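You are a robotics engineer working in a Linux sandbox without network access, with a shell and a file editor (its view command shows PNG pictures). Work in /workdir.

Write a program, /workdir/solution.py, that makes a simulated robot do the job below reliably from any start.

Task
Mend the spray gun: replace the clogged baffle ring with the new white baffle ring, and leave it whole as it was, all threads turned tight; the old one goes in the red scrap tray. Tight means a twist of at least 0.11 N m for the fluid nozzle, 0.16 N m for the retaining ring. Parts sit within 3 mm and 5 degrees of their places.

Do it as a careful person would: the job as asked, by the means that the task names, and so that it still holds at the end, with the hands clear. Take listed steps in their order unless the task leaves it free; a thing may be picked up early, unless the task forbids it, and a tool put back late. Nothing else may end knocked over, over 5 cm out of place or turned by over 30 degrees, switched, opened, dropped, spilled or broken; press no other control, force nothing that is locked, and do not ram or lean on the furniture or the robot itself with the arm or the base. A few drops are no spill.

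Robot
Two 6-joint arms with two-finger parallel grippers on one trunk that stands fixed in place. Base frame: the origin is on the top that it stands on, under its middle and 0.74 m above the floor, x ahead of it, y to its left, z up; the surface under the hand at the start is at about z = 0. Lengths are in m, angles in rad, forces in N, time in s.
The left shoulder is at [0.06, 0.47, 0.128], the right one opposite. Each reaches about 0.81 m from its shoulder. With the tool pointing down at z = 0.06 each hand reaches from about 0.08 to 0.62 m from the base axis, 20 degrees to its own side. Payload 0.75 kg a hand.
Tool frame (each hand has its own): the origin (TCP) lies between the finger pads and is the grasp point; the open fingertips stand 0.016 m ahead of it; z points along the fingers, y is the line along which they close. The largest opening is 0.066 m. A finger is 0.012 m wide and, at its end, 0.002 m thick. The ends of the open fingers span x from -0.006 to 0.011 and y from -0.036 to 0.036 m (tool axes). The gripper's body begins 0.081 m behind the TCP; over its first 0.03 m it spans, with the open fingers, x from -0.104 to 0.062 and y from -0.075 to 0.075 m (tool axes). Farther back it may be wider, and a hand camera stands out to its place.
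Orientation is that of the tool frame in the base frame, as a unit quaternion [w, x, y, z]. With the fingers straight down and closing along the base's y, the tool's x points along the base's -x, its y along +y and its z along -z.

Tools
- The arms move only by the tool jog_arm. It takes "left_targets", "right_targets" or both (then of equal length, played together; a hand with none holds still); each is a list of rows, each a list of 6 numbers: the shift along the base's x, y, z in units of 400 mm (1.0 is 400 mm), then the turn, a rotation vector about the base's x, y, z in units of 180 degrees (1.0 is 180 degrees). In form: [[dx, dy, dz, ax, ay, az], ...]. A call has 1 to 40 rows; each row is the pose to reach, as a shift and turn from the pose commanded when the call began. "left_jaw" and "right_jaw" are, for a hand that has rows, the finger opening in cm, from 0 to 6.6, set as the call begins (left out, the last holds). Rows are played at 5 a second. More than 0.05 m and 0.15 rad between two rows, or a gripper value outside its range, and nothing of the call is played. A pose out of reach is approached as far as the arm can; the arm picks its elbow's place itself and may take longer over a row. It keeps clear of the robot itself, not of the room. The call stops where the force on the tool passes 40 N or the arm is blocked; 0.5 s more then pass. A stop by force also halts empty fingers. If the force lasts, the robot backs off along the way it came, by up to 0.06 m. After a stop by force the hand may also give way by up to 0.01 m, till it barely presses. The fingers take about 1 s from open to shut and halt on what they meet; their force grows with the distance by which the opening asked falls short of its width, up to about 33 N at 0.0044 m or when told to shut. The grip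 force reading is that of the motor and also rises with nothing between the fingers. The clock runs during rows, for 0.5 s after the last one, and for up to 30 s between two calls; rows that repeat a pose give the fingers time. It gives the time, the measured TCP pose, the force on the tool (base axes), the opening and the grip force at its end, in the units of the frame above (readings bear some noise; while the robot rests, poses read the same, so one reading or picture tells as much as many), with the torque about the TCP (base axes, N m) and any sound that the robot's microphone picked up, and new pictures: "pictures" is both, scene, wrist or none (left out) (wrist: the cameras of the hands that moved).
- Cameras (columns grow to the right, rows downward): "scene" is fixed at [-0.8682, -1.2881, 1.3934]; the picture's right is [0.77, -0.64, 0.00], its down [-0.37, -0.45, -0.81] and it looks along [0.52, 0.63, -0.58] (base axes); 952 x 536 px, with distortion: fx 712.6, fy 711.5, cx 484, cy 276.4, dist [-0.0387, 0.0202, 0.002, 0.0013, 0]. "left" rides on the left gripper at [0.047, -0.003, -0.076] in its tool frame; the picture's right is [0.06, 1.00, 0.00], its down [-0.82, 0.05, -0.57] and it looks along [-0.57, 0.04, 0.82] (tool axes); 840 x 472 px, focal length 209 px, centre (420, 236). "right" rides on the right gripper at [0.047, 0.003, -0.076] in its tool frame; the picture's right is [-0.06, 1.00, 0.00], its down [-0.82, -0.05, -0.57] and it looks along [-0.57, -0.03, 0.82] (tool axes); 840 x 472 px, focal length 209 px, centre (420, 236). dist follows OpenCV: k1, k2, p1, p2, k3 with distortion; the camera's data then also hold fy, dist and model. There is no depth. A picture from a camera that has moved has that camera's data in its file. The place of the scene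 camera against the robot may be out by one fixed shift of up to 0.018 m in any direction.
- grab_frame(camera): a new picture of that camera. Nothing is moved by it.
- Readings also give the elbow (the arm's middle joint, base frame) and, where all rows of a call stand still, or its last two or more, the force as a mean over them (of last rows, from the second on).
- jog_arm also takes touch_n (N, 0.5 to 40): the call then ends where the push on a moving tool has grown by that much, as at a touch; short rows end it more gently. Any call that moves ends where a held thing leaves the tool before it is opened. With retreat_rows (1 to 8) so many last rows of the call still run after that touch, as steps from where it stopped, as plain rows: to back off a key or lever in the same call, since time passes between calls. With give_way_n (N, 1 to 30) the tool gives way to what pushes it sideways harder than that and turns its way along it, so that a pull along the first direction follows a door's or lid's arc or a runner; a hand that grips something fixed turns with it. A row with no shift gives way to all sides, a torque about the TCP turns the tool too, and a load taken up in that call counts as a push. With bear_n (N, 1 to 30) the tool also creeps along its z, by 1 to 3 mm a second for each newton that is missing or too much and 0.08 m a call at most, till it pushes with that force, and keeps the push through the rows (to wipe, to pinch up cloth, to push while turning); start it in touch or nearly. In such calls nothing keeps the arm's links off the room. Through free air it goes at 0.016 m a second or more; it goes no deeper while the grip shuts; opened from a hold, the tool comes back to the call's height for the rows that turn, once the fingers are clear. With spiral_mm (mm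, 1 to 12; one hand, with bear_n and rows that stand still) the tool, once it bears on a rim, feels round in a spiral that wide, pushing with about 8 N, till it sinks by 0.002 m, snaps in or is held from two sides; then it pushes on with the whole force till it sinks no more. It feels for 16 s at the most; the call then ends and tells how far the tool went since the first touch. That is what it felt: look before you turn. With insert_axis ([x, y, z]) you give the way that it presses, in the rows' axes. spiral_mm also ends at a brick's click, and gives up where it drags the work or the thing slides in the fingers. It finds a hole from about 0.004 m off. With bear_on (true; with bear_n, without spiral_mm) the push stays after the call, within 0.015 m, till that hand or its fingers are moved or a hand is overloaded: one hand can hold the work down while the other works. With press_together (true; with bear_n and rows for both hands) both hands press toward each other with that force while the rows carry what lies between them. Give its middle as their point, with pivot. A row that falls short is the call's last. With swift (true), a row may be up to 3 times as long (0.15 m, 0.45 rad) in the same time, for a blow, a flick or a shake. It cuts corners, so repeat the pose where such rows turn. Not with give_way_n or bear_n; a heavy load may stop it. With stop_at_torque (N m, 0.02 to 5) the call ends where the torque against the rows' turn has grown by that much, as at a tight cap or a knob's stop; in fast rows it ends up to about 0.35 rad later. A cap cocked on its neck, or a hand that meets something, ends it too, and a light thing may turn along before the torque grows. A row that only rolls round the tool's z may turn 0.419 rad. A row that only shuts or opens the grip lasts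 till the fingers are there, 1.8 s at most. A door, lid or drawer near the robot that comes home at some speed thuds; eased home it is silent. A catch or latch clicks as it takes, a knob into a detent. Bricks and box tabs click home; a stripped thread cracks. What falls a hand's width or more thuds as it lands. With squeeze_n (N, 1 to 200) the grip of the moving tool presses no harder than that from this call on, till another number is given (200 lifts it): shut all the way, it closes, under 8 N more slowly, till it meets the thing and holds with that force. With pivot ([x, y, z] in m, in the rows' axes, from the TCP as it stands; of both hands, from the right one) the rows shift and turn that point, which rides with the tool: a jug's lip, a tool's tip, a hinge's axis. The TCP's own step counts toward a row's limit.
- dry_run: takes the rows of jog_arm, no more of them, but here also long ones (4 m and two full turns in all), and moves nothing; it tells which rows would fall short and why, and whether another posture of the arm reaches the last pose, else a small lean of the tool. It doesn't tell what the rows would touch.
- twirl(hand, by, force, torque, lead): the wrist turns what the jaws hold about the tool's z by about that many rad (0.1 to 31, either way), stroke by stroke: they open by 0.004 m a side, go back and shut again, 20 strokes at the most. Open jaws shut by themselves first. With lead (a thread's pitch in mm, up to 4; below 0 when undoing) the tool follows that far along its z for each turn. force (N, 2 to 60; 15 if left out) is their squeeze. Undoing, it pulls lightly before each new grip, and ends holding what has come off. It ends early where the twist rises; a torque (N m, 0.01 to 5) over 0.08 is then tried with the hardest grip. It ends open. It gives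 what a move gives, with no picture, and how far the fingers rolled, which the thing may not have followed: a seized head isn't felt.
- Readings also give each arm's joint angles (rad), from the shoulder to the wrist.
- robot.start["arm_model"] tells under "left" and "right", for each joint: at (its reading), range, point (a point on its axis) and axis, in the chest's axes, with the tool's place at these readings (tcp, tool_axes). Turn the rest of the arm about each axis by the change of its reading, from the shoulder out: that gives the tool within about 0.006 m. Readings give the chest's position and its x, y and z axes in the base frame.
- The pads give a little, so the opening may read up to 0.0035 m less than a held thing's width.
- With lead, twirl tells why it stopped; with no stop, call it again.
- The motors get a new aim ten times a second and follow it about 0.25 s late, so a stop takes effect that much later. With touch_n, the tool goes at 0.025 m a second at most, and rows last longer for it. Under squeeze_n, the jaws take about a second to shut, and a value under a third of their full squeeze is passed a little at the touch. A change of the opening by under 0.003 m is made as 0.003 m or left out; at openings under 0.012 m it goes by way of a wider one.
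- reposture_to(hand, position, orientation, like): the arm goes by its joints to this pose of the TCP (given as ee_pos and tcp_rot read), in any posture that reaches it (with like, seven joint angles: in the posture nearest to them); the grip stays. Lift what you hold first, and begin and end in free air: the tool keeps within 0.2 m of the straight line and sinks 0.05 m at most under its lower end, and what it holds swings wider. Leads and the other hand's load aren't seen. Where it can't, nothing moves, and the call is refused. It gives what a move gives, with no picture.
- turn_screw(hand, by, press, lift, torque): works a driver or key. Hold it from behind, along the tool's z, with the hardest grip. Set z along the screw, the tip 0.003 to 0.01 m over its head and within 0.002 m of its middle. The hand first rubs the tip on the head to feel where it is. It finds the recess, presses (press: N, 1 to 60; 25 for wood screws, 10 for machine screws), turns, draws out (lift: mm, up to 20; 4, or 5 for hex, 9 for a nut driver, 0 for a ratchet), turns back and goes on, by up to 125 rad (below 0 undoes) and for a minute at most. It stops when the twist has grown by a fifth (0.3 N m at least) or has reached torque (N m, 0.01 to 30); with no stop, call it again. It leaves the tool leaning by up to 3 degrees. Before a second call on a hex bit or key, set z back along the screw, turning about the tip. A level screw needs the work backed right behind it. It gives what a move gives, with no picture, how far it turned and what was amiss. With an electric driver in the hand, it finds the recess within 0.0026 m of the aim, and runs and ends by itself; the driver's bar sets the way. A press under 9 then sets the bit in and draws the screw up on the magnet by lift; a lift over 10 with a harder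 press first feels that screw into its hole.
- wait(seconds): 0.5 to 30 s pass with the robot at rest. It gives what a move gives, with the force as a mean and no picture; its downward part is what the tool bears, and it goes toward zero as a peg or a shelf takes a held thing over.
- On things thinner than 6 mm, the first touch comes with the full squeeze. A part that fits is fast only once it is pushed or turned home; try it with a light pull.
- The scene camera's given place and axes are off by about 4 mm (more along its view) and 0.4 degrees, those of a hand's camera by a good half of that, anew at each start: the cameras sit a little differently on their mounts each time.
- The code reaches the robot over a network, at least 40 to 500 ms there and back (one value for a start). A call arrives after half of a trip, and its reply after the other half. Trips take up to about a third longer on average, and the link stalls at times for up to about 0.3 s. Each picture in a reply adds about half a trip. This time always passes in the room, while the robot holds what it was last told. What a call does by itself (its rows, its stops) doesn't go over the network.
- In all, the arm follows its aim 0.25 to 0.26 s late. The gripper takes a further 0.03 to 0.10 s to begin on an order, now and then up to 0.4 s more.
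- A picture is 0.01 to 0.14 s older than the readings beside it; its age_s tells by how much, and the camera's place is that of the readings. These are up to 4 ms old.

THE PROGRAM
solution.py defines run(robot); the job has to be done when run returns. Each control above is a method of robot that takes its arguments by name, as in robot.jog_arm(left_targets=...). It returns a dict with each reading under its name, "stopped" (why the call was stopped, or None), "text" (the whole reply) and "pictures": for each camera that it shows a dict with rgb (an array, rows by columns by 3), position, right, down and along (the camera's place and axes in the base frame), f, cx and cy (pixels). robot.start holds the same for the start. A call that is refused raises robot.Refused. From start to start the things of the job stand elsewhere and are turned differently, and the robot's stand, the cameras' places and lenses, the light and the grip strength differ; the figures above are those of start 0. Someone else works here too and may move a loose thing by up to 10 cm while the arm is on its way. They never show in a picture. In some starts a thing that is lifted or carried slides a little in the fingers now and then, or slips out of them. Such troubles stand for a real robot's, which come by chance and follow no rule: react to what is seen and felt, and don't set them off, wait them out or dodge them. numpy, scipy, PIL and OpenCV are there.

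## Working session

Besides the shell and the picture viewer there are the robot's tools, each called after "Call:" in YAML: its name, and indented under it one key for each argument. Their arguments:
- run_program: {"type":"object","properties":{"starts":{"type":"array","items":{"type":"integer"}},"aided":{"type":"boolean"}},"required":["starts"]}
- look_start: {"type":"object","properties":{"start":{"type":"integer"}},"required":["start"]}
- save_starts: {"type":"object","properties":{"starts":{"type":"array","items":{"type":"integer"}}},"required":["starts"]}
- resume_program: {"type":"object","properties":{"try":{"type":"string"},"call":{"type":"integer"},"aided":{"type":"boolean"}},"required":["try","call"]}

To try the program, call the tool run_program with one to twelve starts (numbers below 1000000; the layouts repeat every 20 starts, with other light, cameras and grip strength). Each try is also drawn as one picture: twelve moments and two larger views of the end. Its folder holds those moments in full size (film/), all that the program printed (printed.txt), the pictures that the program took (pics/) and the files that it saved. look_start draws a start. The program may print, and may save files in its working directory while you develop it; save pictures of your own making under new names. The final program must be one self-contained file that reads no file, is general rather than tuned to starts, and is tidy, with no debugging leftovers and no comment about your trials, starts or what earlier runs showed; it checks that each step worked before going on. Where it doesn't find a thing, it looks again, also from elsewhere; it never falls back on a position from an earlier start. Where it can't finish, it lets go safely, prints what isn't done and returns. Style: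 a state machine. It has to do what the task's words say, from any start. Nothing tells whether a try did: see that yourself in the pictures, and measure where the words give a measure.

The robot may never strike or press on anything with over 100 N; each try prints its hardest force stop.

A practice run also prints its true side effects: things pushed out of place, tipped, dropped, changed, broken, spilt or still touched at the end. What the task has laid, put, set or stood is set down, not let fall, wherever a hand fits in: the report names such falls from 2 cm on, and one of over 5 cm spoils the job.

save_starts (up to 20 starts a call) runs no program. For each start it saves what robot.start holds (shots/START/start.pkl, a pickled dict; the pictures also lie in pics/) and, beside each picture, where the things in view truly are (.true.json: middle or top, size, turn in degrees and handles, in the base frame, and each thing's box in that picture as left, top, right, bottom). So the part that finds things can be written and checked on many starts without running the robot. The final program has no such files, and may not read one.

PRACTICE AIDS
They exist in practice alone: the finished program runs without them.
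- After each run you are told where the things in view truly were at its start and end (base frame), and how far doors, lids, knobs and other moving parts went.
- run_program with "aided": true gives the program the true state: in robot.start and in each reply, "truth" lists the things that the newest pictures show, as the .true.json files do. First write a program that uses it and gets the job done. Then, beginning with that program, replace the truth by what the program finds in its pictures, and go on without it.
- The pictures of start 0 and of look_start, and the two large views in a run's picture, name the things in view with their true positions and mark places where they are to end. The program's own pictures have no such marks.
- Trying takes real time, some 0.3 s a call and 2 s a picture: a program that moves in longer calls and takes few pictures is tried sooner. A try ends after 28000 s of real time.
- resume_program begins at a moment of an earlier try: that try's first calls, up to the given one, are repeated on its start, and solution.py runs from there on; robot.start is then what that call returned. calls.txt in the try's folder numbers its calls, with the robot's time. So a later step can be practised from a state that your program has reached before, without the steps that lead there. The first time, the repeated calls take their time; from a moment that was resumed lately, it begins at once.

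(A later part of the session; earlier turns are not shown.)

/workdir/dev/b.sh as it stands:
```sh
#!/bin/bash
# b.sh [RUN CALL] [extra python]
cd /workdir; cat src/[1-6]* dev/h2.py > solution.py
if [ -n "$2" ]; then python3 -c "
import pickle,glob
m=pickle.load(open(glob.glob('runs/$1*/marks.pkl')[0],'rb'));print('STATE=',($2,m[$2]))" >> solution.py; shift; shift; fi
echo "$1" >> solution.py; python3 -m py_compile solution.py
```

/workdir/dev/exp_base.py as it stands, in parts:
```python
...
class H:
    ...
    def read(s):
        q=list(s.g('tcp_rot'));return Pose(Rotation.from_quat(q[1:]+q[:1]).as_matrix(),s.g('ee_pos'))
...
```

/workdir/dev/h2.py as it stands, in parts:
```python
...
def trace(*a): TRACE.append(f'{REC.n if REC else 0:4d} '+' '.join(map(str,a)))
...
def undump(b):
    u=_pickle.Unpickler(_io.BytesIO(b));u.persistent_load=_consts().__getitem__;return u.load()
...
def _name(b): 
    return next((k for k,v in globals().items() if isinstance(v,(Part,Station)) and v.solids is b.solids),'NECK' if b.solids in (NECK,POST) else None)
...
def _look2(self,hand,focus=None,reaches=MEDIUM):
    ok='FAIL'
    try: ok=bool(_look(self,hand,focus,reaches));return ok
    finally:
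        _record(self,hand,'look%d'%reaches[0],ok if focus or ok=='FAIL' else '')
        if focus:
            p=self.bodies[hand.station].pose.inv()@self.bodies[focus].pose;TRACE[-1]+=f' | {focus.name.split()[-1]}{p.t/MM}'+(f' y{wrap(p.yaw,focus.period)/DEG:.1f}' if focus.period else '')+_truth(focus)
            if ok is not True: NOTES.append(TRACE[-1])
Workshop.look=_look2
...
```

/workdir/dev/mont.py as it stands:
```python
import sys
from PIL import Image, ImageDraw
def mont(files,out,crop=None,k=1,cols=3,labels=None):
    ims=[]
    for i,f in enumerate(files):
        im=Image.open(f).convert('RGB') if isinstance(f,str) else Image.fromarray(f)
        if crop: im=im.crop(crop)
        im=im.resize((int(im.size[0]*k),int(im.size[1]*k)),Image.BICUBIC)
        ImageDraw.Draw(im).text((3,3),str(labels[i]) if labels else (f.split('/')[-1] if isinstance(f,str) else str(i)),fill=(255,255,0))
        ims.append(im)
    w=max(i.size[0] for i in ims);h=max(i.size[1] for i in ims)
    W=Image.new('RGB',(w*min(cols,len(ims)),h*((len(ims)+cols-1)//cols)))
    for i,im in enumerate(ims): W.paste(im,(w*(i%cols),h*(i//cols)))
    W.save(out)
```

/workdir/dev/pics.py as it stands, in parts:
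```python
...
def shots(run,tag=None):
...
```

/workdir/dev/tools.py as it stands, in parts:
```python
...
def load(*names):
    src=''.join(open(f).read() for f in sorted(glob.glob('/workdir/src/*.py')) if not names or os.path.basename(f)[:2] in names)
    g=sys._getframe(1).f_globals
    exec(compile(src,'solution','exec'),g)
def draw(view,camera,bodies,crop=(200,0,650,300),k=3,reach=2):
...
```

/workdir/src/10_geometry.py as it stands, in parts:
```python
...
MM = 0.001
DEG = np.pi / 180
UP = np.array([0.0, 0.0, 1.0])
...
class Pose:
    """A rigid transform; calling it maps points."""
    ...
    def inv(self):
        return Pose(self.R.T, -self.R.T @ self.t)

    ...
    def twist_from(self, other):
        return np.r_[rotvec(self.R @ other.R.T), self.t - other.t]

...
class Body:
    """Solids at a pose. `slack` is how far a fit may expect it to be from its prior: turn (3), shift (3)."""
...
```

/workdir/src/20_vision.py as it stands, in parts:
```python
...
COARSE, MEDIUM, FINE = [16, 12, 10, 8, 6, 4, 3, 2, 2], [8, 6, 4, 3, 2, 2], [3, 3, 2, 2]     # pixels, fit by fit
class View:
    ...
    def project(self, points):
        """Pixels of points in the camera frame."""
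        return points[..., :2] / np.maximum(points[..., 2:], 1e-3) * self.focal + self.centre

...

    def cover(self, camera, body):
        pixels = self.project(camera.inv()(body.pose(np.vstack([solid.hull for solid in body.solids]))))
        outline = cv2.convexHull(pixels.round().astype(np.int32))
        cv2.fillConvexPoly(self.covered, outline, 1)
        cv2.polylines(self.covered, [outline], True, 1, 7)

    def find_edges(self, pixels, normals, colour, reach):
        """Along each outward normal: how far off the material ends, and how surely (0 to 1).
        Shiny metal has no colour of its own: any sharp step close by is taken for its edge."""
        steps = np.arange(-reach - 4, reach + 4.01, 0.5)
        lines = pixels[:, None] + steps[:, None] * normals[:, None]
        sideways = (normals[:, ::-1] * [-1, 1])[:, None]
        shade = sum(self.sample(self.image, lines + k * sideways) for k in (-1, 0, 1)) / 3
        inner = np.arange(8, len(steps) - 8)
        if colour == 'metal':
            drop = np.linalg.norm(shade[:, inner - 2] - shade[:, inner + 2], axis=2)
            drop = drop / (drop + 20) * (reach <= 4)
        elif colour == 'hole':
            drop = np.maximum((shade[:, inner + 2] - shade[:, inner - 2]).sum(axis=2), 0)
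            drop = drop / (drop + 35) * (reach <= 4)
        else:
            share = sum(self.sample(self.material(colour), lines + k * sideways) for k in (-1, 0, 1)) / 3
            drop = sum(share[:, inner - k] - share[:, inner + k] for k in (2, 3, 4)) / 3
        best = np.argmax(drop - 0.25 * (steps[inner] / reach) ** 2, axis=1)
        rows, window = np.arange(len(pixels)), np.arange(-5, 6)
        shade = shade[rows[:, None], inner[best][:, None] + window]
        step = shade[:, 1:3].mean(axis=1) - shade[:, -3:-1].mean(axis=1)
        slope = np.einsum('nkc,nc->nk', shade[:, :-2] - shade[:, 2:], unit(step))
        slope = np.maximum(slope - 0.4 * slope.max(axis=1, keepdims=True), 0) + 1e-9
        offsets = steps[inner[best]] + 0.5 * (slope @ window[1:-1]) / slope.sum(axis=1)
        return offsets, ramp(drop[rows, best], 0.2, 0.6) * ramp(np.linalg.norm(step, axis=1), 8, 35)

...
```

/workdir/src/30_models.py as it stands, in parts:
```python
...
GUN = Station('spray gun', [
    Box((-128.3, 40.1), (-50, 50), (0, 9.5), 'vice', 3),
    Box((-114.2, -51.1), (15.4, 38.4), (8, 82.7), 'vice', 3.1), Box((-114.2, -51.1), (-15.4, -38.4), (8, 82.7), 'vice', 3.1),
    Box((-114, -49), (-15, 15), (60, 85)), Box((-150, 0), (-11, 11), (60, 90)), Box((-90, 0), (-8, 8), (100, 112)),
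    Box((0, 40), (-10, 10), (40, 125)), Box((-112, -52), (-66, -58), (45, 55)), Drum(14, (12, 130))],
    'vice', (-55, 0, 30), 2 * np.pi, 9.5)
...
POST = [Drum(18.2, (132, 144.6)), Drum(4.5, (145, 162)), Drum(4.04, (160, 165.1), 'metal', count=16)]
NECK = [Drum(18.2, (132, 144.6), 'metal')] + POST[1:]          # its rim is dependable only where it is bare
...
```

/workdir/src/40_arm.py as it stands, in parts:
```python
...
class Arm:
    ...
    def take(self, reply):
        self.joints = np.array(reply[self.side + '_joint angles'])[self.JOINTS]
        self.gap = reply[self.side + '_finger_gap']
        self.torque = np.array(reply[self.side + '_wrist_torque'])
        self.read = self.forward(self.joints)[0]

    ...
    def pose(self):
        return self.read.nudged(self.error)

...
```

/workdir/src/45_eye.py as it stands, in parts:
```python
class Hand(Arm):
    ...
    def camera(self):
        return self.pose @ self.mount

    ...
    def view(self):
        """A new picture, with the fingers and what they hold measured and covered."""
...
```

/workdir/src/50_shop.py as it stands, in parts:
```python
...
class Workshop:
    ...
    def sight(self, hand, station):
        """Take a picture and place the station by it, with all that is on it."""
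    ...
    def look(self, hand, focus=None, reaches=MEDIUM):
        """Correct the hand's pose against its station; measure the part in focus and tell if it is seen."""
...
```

View /workdir/v/a.png

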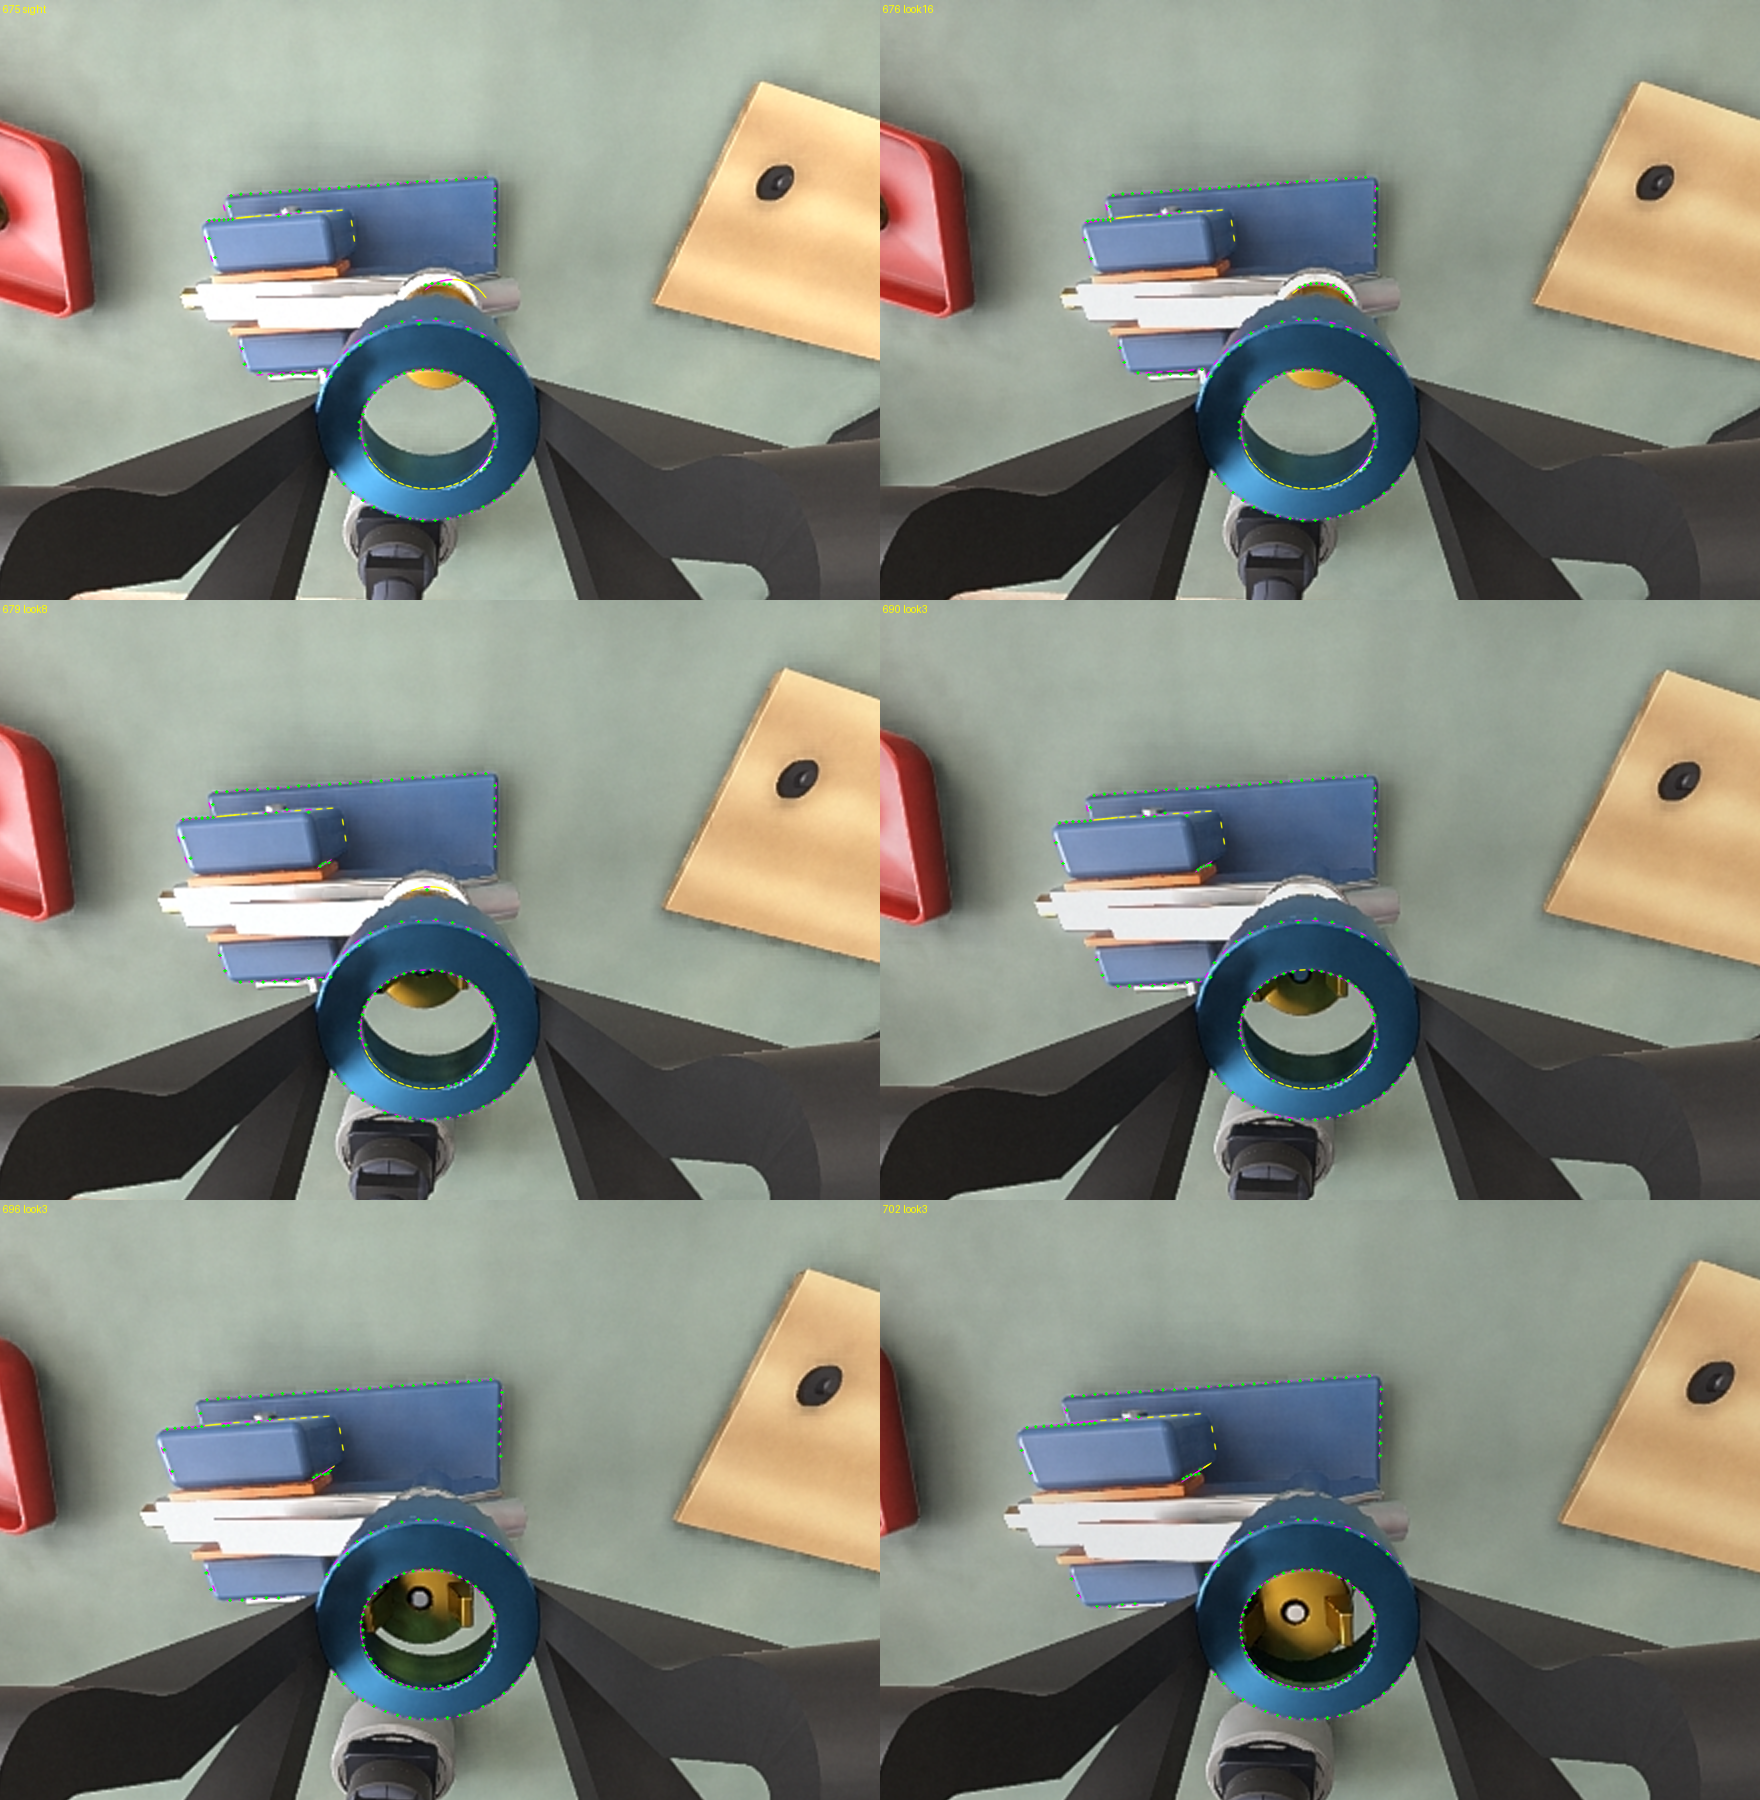

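```bash
cd /workdir && cat dev/pics.py && python3 - <<'E'
import re
p='src/20_vision.py';s=open(p).read()
old=s[s.index("    def cover(self, camera, body):"):s.index("    def find_edges")]
new='''    def cover(self, camera, body):
        """Mask a held body, all but a bore that is wide enough to look through."""
        def paint(points, value):
            outline = cv2.convexHull(self.project(camera.inv()(body.pose(points))).round().astype(np.int32))
            cv2.fillConvexPoly(self.covered, outline, value)
            cv2.polylines(self.covered, [outline], True, 1, 7)

        paint(np.vstack([solid.hull for solid in body.solids]), 1)
        for solid in body.solids:
            if isinstance(solid, Drum) and 'bore' in solid.rims and solid.radius > 10 * MM:
                paint(solid.out * solid.radius + UP * solid.top, 0)

'''
s=s.replace(old,new);open(p,'w').write(s)
E
ls runs/026_start9 runs/026_start9/pics | head -30; cat runs/026_start9/printed.txt | tail
```

```text
import sys;sys.path.insert(0,'/workdir/dev')
from tools import *
from PIL import Image
def shots(run,tag=None):
    L=pickle.load(open(f'/workdir/{run}/log.pkl','rb'));F={}
    for f in sorted(glob.glob(f'/workdir/{run}/pics/*.png')):
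        im=np.array(Image.open(f).convert('RGB'));F[int(im[::7,::7].sum())]=(f,im)
    out=[]
    for d in L:
        if d['call']=='grab_frame' and (tag is None or any(d.get('tag','').strip().startswith(t) for t in tag.split(','))):
            (c,p),=d['pictures'].items()
            if p['sum'] in F: p=dict(p,rgb=F[p['sum']][1],file=F[p['sum']][0]);out.append((d,p))
    return out
if __name__=='__main__':
    S=shots(sys.argv[1],sys.argv[2] if sys.argv[2]!='-' else None);S=eval('S['+sys.argv[3]+']');crop=eval(sys.argv[4]);k=float(sys.argv[5])
    mont([p['rgb'] for d,p in S],'/workdir/v/a.png',crop=crop,k=k,cols=int(1800//((crop[2]-crop[0])*k)),labels=[f"{d['n']} {d.get('tag')}" for d,p in S])
runs/026_start9:
calls.txt
film
film.png
log.pkl
marks.pkl
pics
printed.txt
solution.py
trace.txt

runs/026_start9/pics:
386_right.json
386_right.png
389_right.json
389_right.png
392_right.json
392_right.png
394_right.json
394_right.png
396_right.json
396_right.png
400_right.json
400_right.png
407_right.json
407_right.png
408_right.json
408_right.png
410_right.json
410_right.png
 796 TROUBLE fit the ring : the retaining ring does not go onto the gun
END fit the ring 796 cpu 15
```

```bash
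cd /workdir && cat dev/tools.py | head -60; cat > dev/rp.py <<'E'
# rp.py RUN n0 n1 : replay the looks with the present sources, starting from the recorded state before n0
import sys;sys.path.insert(0,'/workdir/dev')
from pics import *
G=globals()
for f in sorted(glob.glob('/workdir/src/[1-6]*'))+['/workdir/dev/h2.py']: exec(open(f).read(),G)
run_=glob.glob(f'/workdir/runs/{sys.argv[1]}*')[0][9:];n0,n1=int(sys.argv[2]),int(sys.argv[3])
S=[(d,p) for d,p in shots(run_) if 'fit' in d]
class Fake:
    n=0;truth={};pic={}
    def grab_frame(s,camera): return {'pictures':{camera:s.p}}
REC=Fake()
marks=pickle.load(open(f'/workdir/{run_}/marks.pkl','rb'))
job,_=undump(marks[max(k for k in marks if k<=n0)])
i=next(k for k,(d,p) in enumerate(S) if d['n']>=n0)
def restore(d,full):
    side=list(d['pictures'])[0];h=getattr(job,side);h.robot=REC;h.take(d)
    if full:
        h.error=h.bearing=Pose(*d['fit'][:2]).twist_from(h.read);h.mount=Pose(*d['fit'][2:])
        st=next(eval(n) for n,_,_ in d['bodies'] if isinstance(eval(n),Station));h.station=st
        for k in list(job.places):
            if job.places[k] in (st,h): job.places[k]=None
        for n,R,t in d['bodies']:
            o=eval(n);job.bodies[o]=Body(o.solids,Pose(R,t))
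            if o is not st: job.places[o]=st
        h.held=None
        if d['held']:
            o=eval(d['held'][0]);job.places[o]=h;h.held=Body(o.solids,Pose(*d['held'][1:]),[0,1.5*DEG,2*DEG,1.5*MM,.4*MM,1.2*MM]);h.held.prior=h.held.pose
    return h
restore(S[i-1][0],True);ims=[];lab=[]
for d,p in S[i:]:
    if d['n']>n1: break
    REC.n=d['n'];REC.p=p;REC.pic={};REC.truth={t['name']:dict(t,n=d['n']) for t in d.get('truth') or [] if 'centre' in t}
    h=restore(d,False)
    try:
        if d['tag']=='sight': job.sight(h,h.station)
        else: job.look(h,eval(d.get('focus') or 'None'),{'look3':FINE,'look8':MEDIUM,'look16':COARSE}[d['tag']])
    except Trouble as e: trace('TROUBLE',e)
    if len(sys.argv)>4 and d['n'] in eval(sys.argv[4]):
        v=h.view();B=[b for k,b in job.bodies.items() if k is h.station or job.places.get(k) is h.station]
        if h.station is GUN: B.append(Body(POST if len(B)>1 else NECK,job.bodies[GUN].pose))
        ims.append(draw(v,h.camera,B,crop=eval(sys.argv[5]) if len(sys.argv)>5 else (270,60,570,280),k=3));lab.append(str(d['n']))
print('\n'.join(t[:230] for t in TRACE))
if ims: mont(ims,'/workdir/v/a.png',cols=2,labels=lab)
E
python3 - <<'E'
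p='/workdir/dev/h2.py';s=open(p).read()
s=s.replace("""        if focus:
            p=self.bodies[hand.station]""","""        if focus:
            REC.pic['focus']=_name(self.bodies[focus])
            p=self.bodies[hand.station]""")
open(p,'w').write(s)
E
python3 dev/rp.py 026 676 706 '[679,690,696,702]'
```

```text
import sys,pickle,json,glob,os
sys.path.insert(0,'/workdir/dev')
from mont import mont
import numpy as np
np.set_printoptions(precision=1,suppress=True,linewidth=200)
def load(*names):
    src=''.join(open(f).read() for f in sorted(glob.glob('/workdir/src/*.py')) if not names or os.path.basename(f)[:2] in names)
    g=sys._getframe(1).f_globals
    exec(compile(src,'solution','exec'),g)
def draw(view,camera,bodies,crop=(200,0,650,300),k=3,reach=2):
    import cv2
    im=cv2.resize(view.rgb,None,fx=k,fy=k,interpolation=cv2.INTER_CUBIC)
    for body,colour,points,uv,n in view.outlines(camera,bodies):
        off,w=view.find_edges(uv,n,colour,reach)
        for i in range(len(uv)):
            a=(uv[i]+.5)*k-.5;t=np.array([-n[i,1],n[i,0]])*3
            cv2.line(im,tuple(((a-t)*16).astype(int)),tuple(((a+t)*16).astype(int)),(255,0,255) if w[i]>.2 else (255,255,0),1,cv2.LINE_AA,4)
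            if w[i]>.2: cv2.circle(im,tuple(((a+off[i]*n[i]*k)*16).astype(int)),18,(0,255,0),-1,cv2.LINE_AA,4)
    return im[crop[1]*k:crop[3]*k,crop[0]*k:crop[2]*k]
def truth(s):
    things={}
    for c in ['scene','left','right']:
        for x in json.load(open(f'/workdir/shots/{s}/pics/000_{c}.true.json'))['things']:
            if 'size' in x: things[x['name']]=x
    return thingsTraceback (most recent call last):
  File "/workdir/dev/rp.py", line 29, in <module>
    restore(S[i-1][0],True);ims=[];lab=[]
    ~~~~~~~^^^^^^^^^^^^^^^^
  File "/workdir/dev/rp.py", line 16, in restore
    side=list(d['pictures'])[0];h=getattr(job,side);h.robot=REC;h.take(d)
                                                                ~~~~~~^^^
  File "<string>", line 33, in take
KeyError: 'right_joint angles'
```

View /workdir/v/a.png

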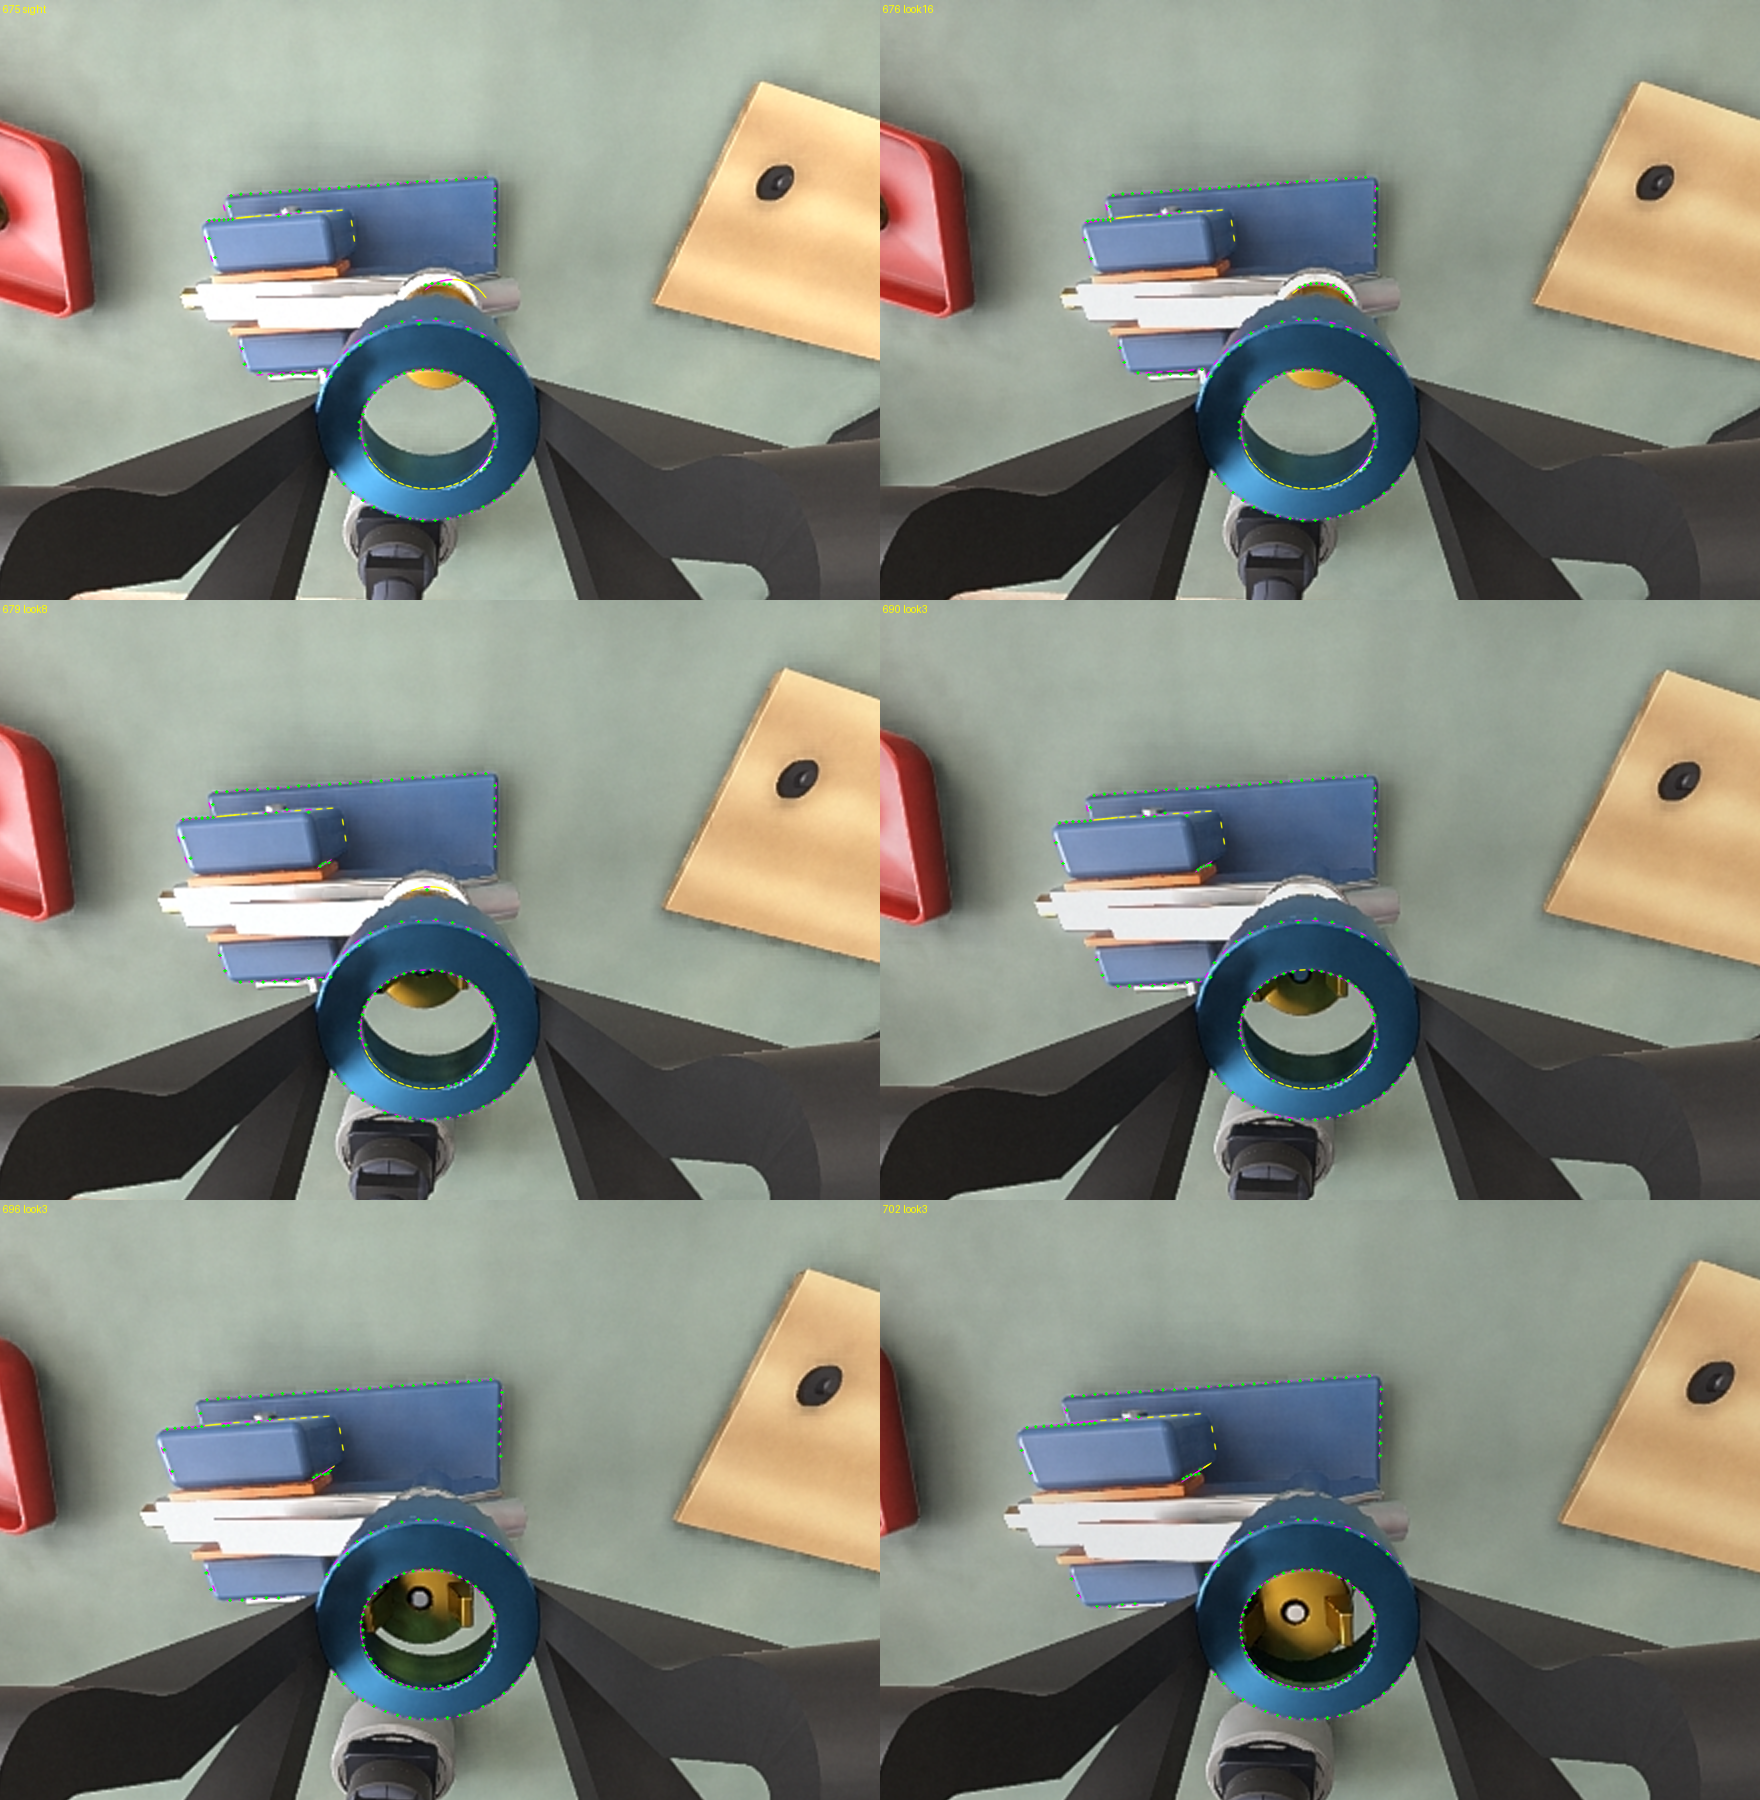

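```bash
cd /workdir && python3 - <<'E'
p='/workdir/dev/pics.py';s=open(p).read()
s=s.replace("""    for d in L:
        if d['call']""","""    last={}
    for d in L:
        if 'right_joint angles' in d: last={k:v for k,v in d.items() if k[:5] in('right','left_')}
        else: d.update(last)
        if d['call']""")
open(p,'w').write(s)
E
python3 dev/rp.py 026 676 706 '[679,690,696,702]' '(330,110,530,260)'
```

```text
 676 r look16  rel[ -3.2  -1.7 239.7] h-175 GUN47/67 CAP16/16 | held[ -2.8   1.2 217. ] tl[-1.   0.6] in[ 2.5 -0.  22.8] 52/81 true [210. -20.] z217 y111 t0
 679 r look8  rel[  2.9  -3.7 220.3] h-175 GUN56/74 CAP15/15 | held[  2.8  -0.4 197.7] tl[ 0.2 -0.2] in[ 2.8 -0.  22.6] 56/82 true [209. -24.] z198 y111 t1
 686 r look3  rel[  4.   -2.6 216.6] h-175 GUN58/75 NOZ4/4 CAP25/30 | held[  3.9   1.  194.1] tl[ 0.1 -0.8] in[ 2.9  0.  22.6] 57/82 true [211. -25.] z194 y111 t1
 688 r look3  rel[  3.4  -2.9 216.9] h-175 GUN58/75 NOZ2/2 CAP26/28 | held[  3.2   0.4 194.2] tl[ 0.2 -0.2] in[ 2.7 -0.1 22.7] 56/82 true [210. -25.] z194 y111 t1
 689 r look3  rel[  3.3  -3.  216.9] h-175 GUN58/75 NOZ2/2 CAP24/28 | held[  3.2   0.4 194.3] tl[ 0.2 -0.3] in[ 2.8 -0.1 22.6] 58/82 true [210. -25.] z194 y111 t1
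 690 r look3  rel[  3.4  -3.  216.9] h-175 GUN57/75 NOZ2/2 CAP23/28 | held[  3.2   0.5 194.4] tl[ 0.2 -0.4] in[ 2.9 -0.1 22.6] 55/82 true [210. -25.] z194 y111 t1
 692 r look3  rel[  3.8  -3.1 211.8] h-175 GUN59/76 NOZ8/8 CAP22/35 | held[  3.8   0.4 189.3] tl[-0.1 -0.4] in[ 3.  -0.  22.5] 67/81 true [210. -25.] z189 y111 t1
 694 r look3  rel[  3.5  -3.3 209. ] h-175 GUN57/76 NOZ10/10 CAP18/40 | held[  3.6   0.1 186.4] tl[-0.4 -0.1] in[ 3.  -0.  22.6] 74/81 true [210. -25.] z187 y111 t0
 696 r look3  rel[  2.9  -1.7 201.8] h-175 GUN55/76 NOZ16/16 CAP28/60 | held[  2.8   1.6 179.1] tl[ 0.3 -0.2] in[ 2.6 -0.  22.8] 76/81 true [211. -24.] z179 y111 t1
 698 r look3  rel[  4.   -2.5 198.9] h-175 GUN55/76 NOZ16/16 CAP34/59 | held[  3.9   0.8 176.3] tl[0. 0.] in[ 2.6 -0.  22.8] 75/81 true [211. -25.] z176 y111 t1
 700 r look3  rel[  3.9  -2.7 197.8] h-175 GUN55/76 NOZ16/16 CAP38/60 | held[  3.9   0.6 175.2] tl[-0.2 -0. ] in[ 2.7 -0.1 22.7] 77/82 true [211. -25.] z175 y111 t1
 702 r look3  rel[  3.5  -2.5 191.5] h-175 GUN57/75 NOZ16/16 CAP52/64 | held[  3.3   0.8 168.9] tl[ 0.  -0.1] in[ 2.7 -0.1 22.7] 76/82 true [211. -25.] z169 y111 t1
 704 r look3  rel[  2.4  -2.1 191.1] h-175 GUN56/74 NOZ16/16 CAP57/70 | held[  2.1   1.3 168.6] tl[ 0.7 -0.3] in[ 2.7 -0.1 22.7] 76/82 true [211. -23.] z169 y111 t2
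 706 r look3  rel[  2.6  -2.2 191.1] h-175 GUN54/74 NOZ16/16 CAP52/68 | held[  2.    1.3 168.5] tl[ 1.5 -0.6] in[ 2.6 -0.  22.8] 72/80 true [211. -23.] z168 y111 t3
```

```bash
cd /workdir && dev/b.sh 026 654
```

```text
(no output)
```

Call:
resume_program:
  try: "026_start9"
  call: 654
  aided: true

```text
start 9: the program ran to its end; ended at 1188 s after 184 calls; force stops 0; side effects: sg ring is still touched; picture: runs/027_start9/film.png
truly, at the start (base frame, m): spray gun vice middle [0.196, 0.033, 0.083], turned -83.0 degrees; white baffle ring middle [0.27, -0.223, 0.019], turned -99.0 degrees; brass air cap middle [0.21, -0.021, 0.173], turned -83.0 degrees; fluid nozzle middle [0.21, -0.021, 0.167], turned -83.0 degrees; retaining ring middle [0.21, -0.021, 0.149], turned -83.0 degrees; red scrap tray inside top [0.232, 0.271, 0.004], turned -106.0 degrees; spray gun leaflet middle [0.496, -0.059, 0.133], turned -97.0 degrees; gun parts board middle [0.238, -0.293, 0.011], turned -99.0 degrees; red scrap tray middle [0.232, 0.271, 0.014], turned -106.0 degrees
truly, at the end (base frame, m): spray gun vice middle [0.196, 0.032, 0.083], turned -83.0 degrees; white baffle ring middle [0.21, -0.021, 0.149], turned 7.0 degrees; brass air cap middle [0.21, -0.022, 0.172], turned -81.0 degrees; fluid nozzle middle [0.21, -0.021, 0.167], turned 93.0 degrees; retaining ring middle [0.208, -0.022, 0.206], turned 112.0 degrees; clogged baffle ring middle [0.232, 0.269, 0.009], turned 106.0 degrees; red scrap tray inside top [0.232, 0.271, 0.004], turned -106.0 degrees; spray gun leaflet middle [0.496, -0.059, 0.133], turned -97.0 degrees; red scrap tray middle [0.232, 0.271, 0.014], turned -106.0 degrees; gun parts board middle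 [0.238, -0.293, 0.011], turned -99.0 degrees
 838 TROUBLE fit the ring : the retaining ring does not go onto the gun
END fit the ring 838 cpu 8
```

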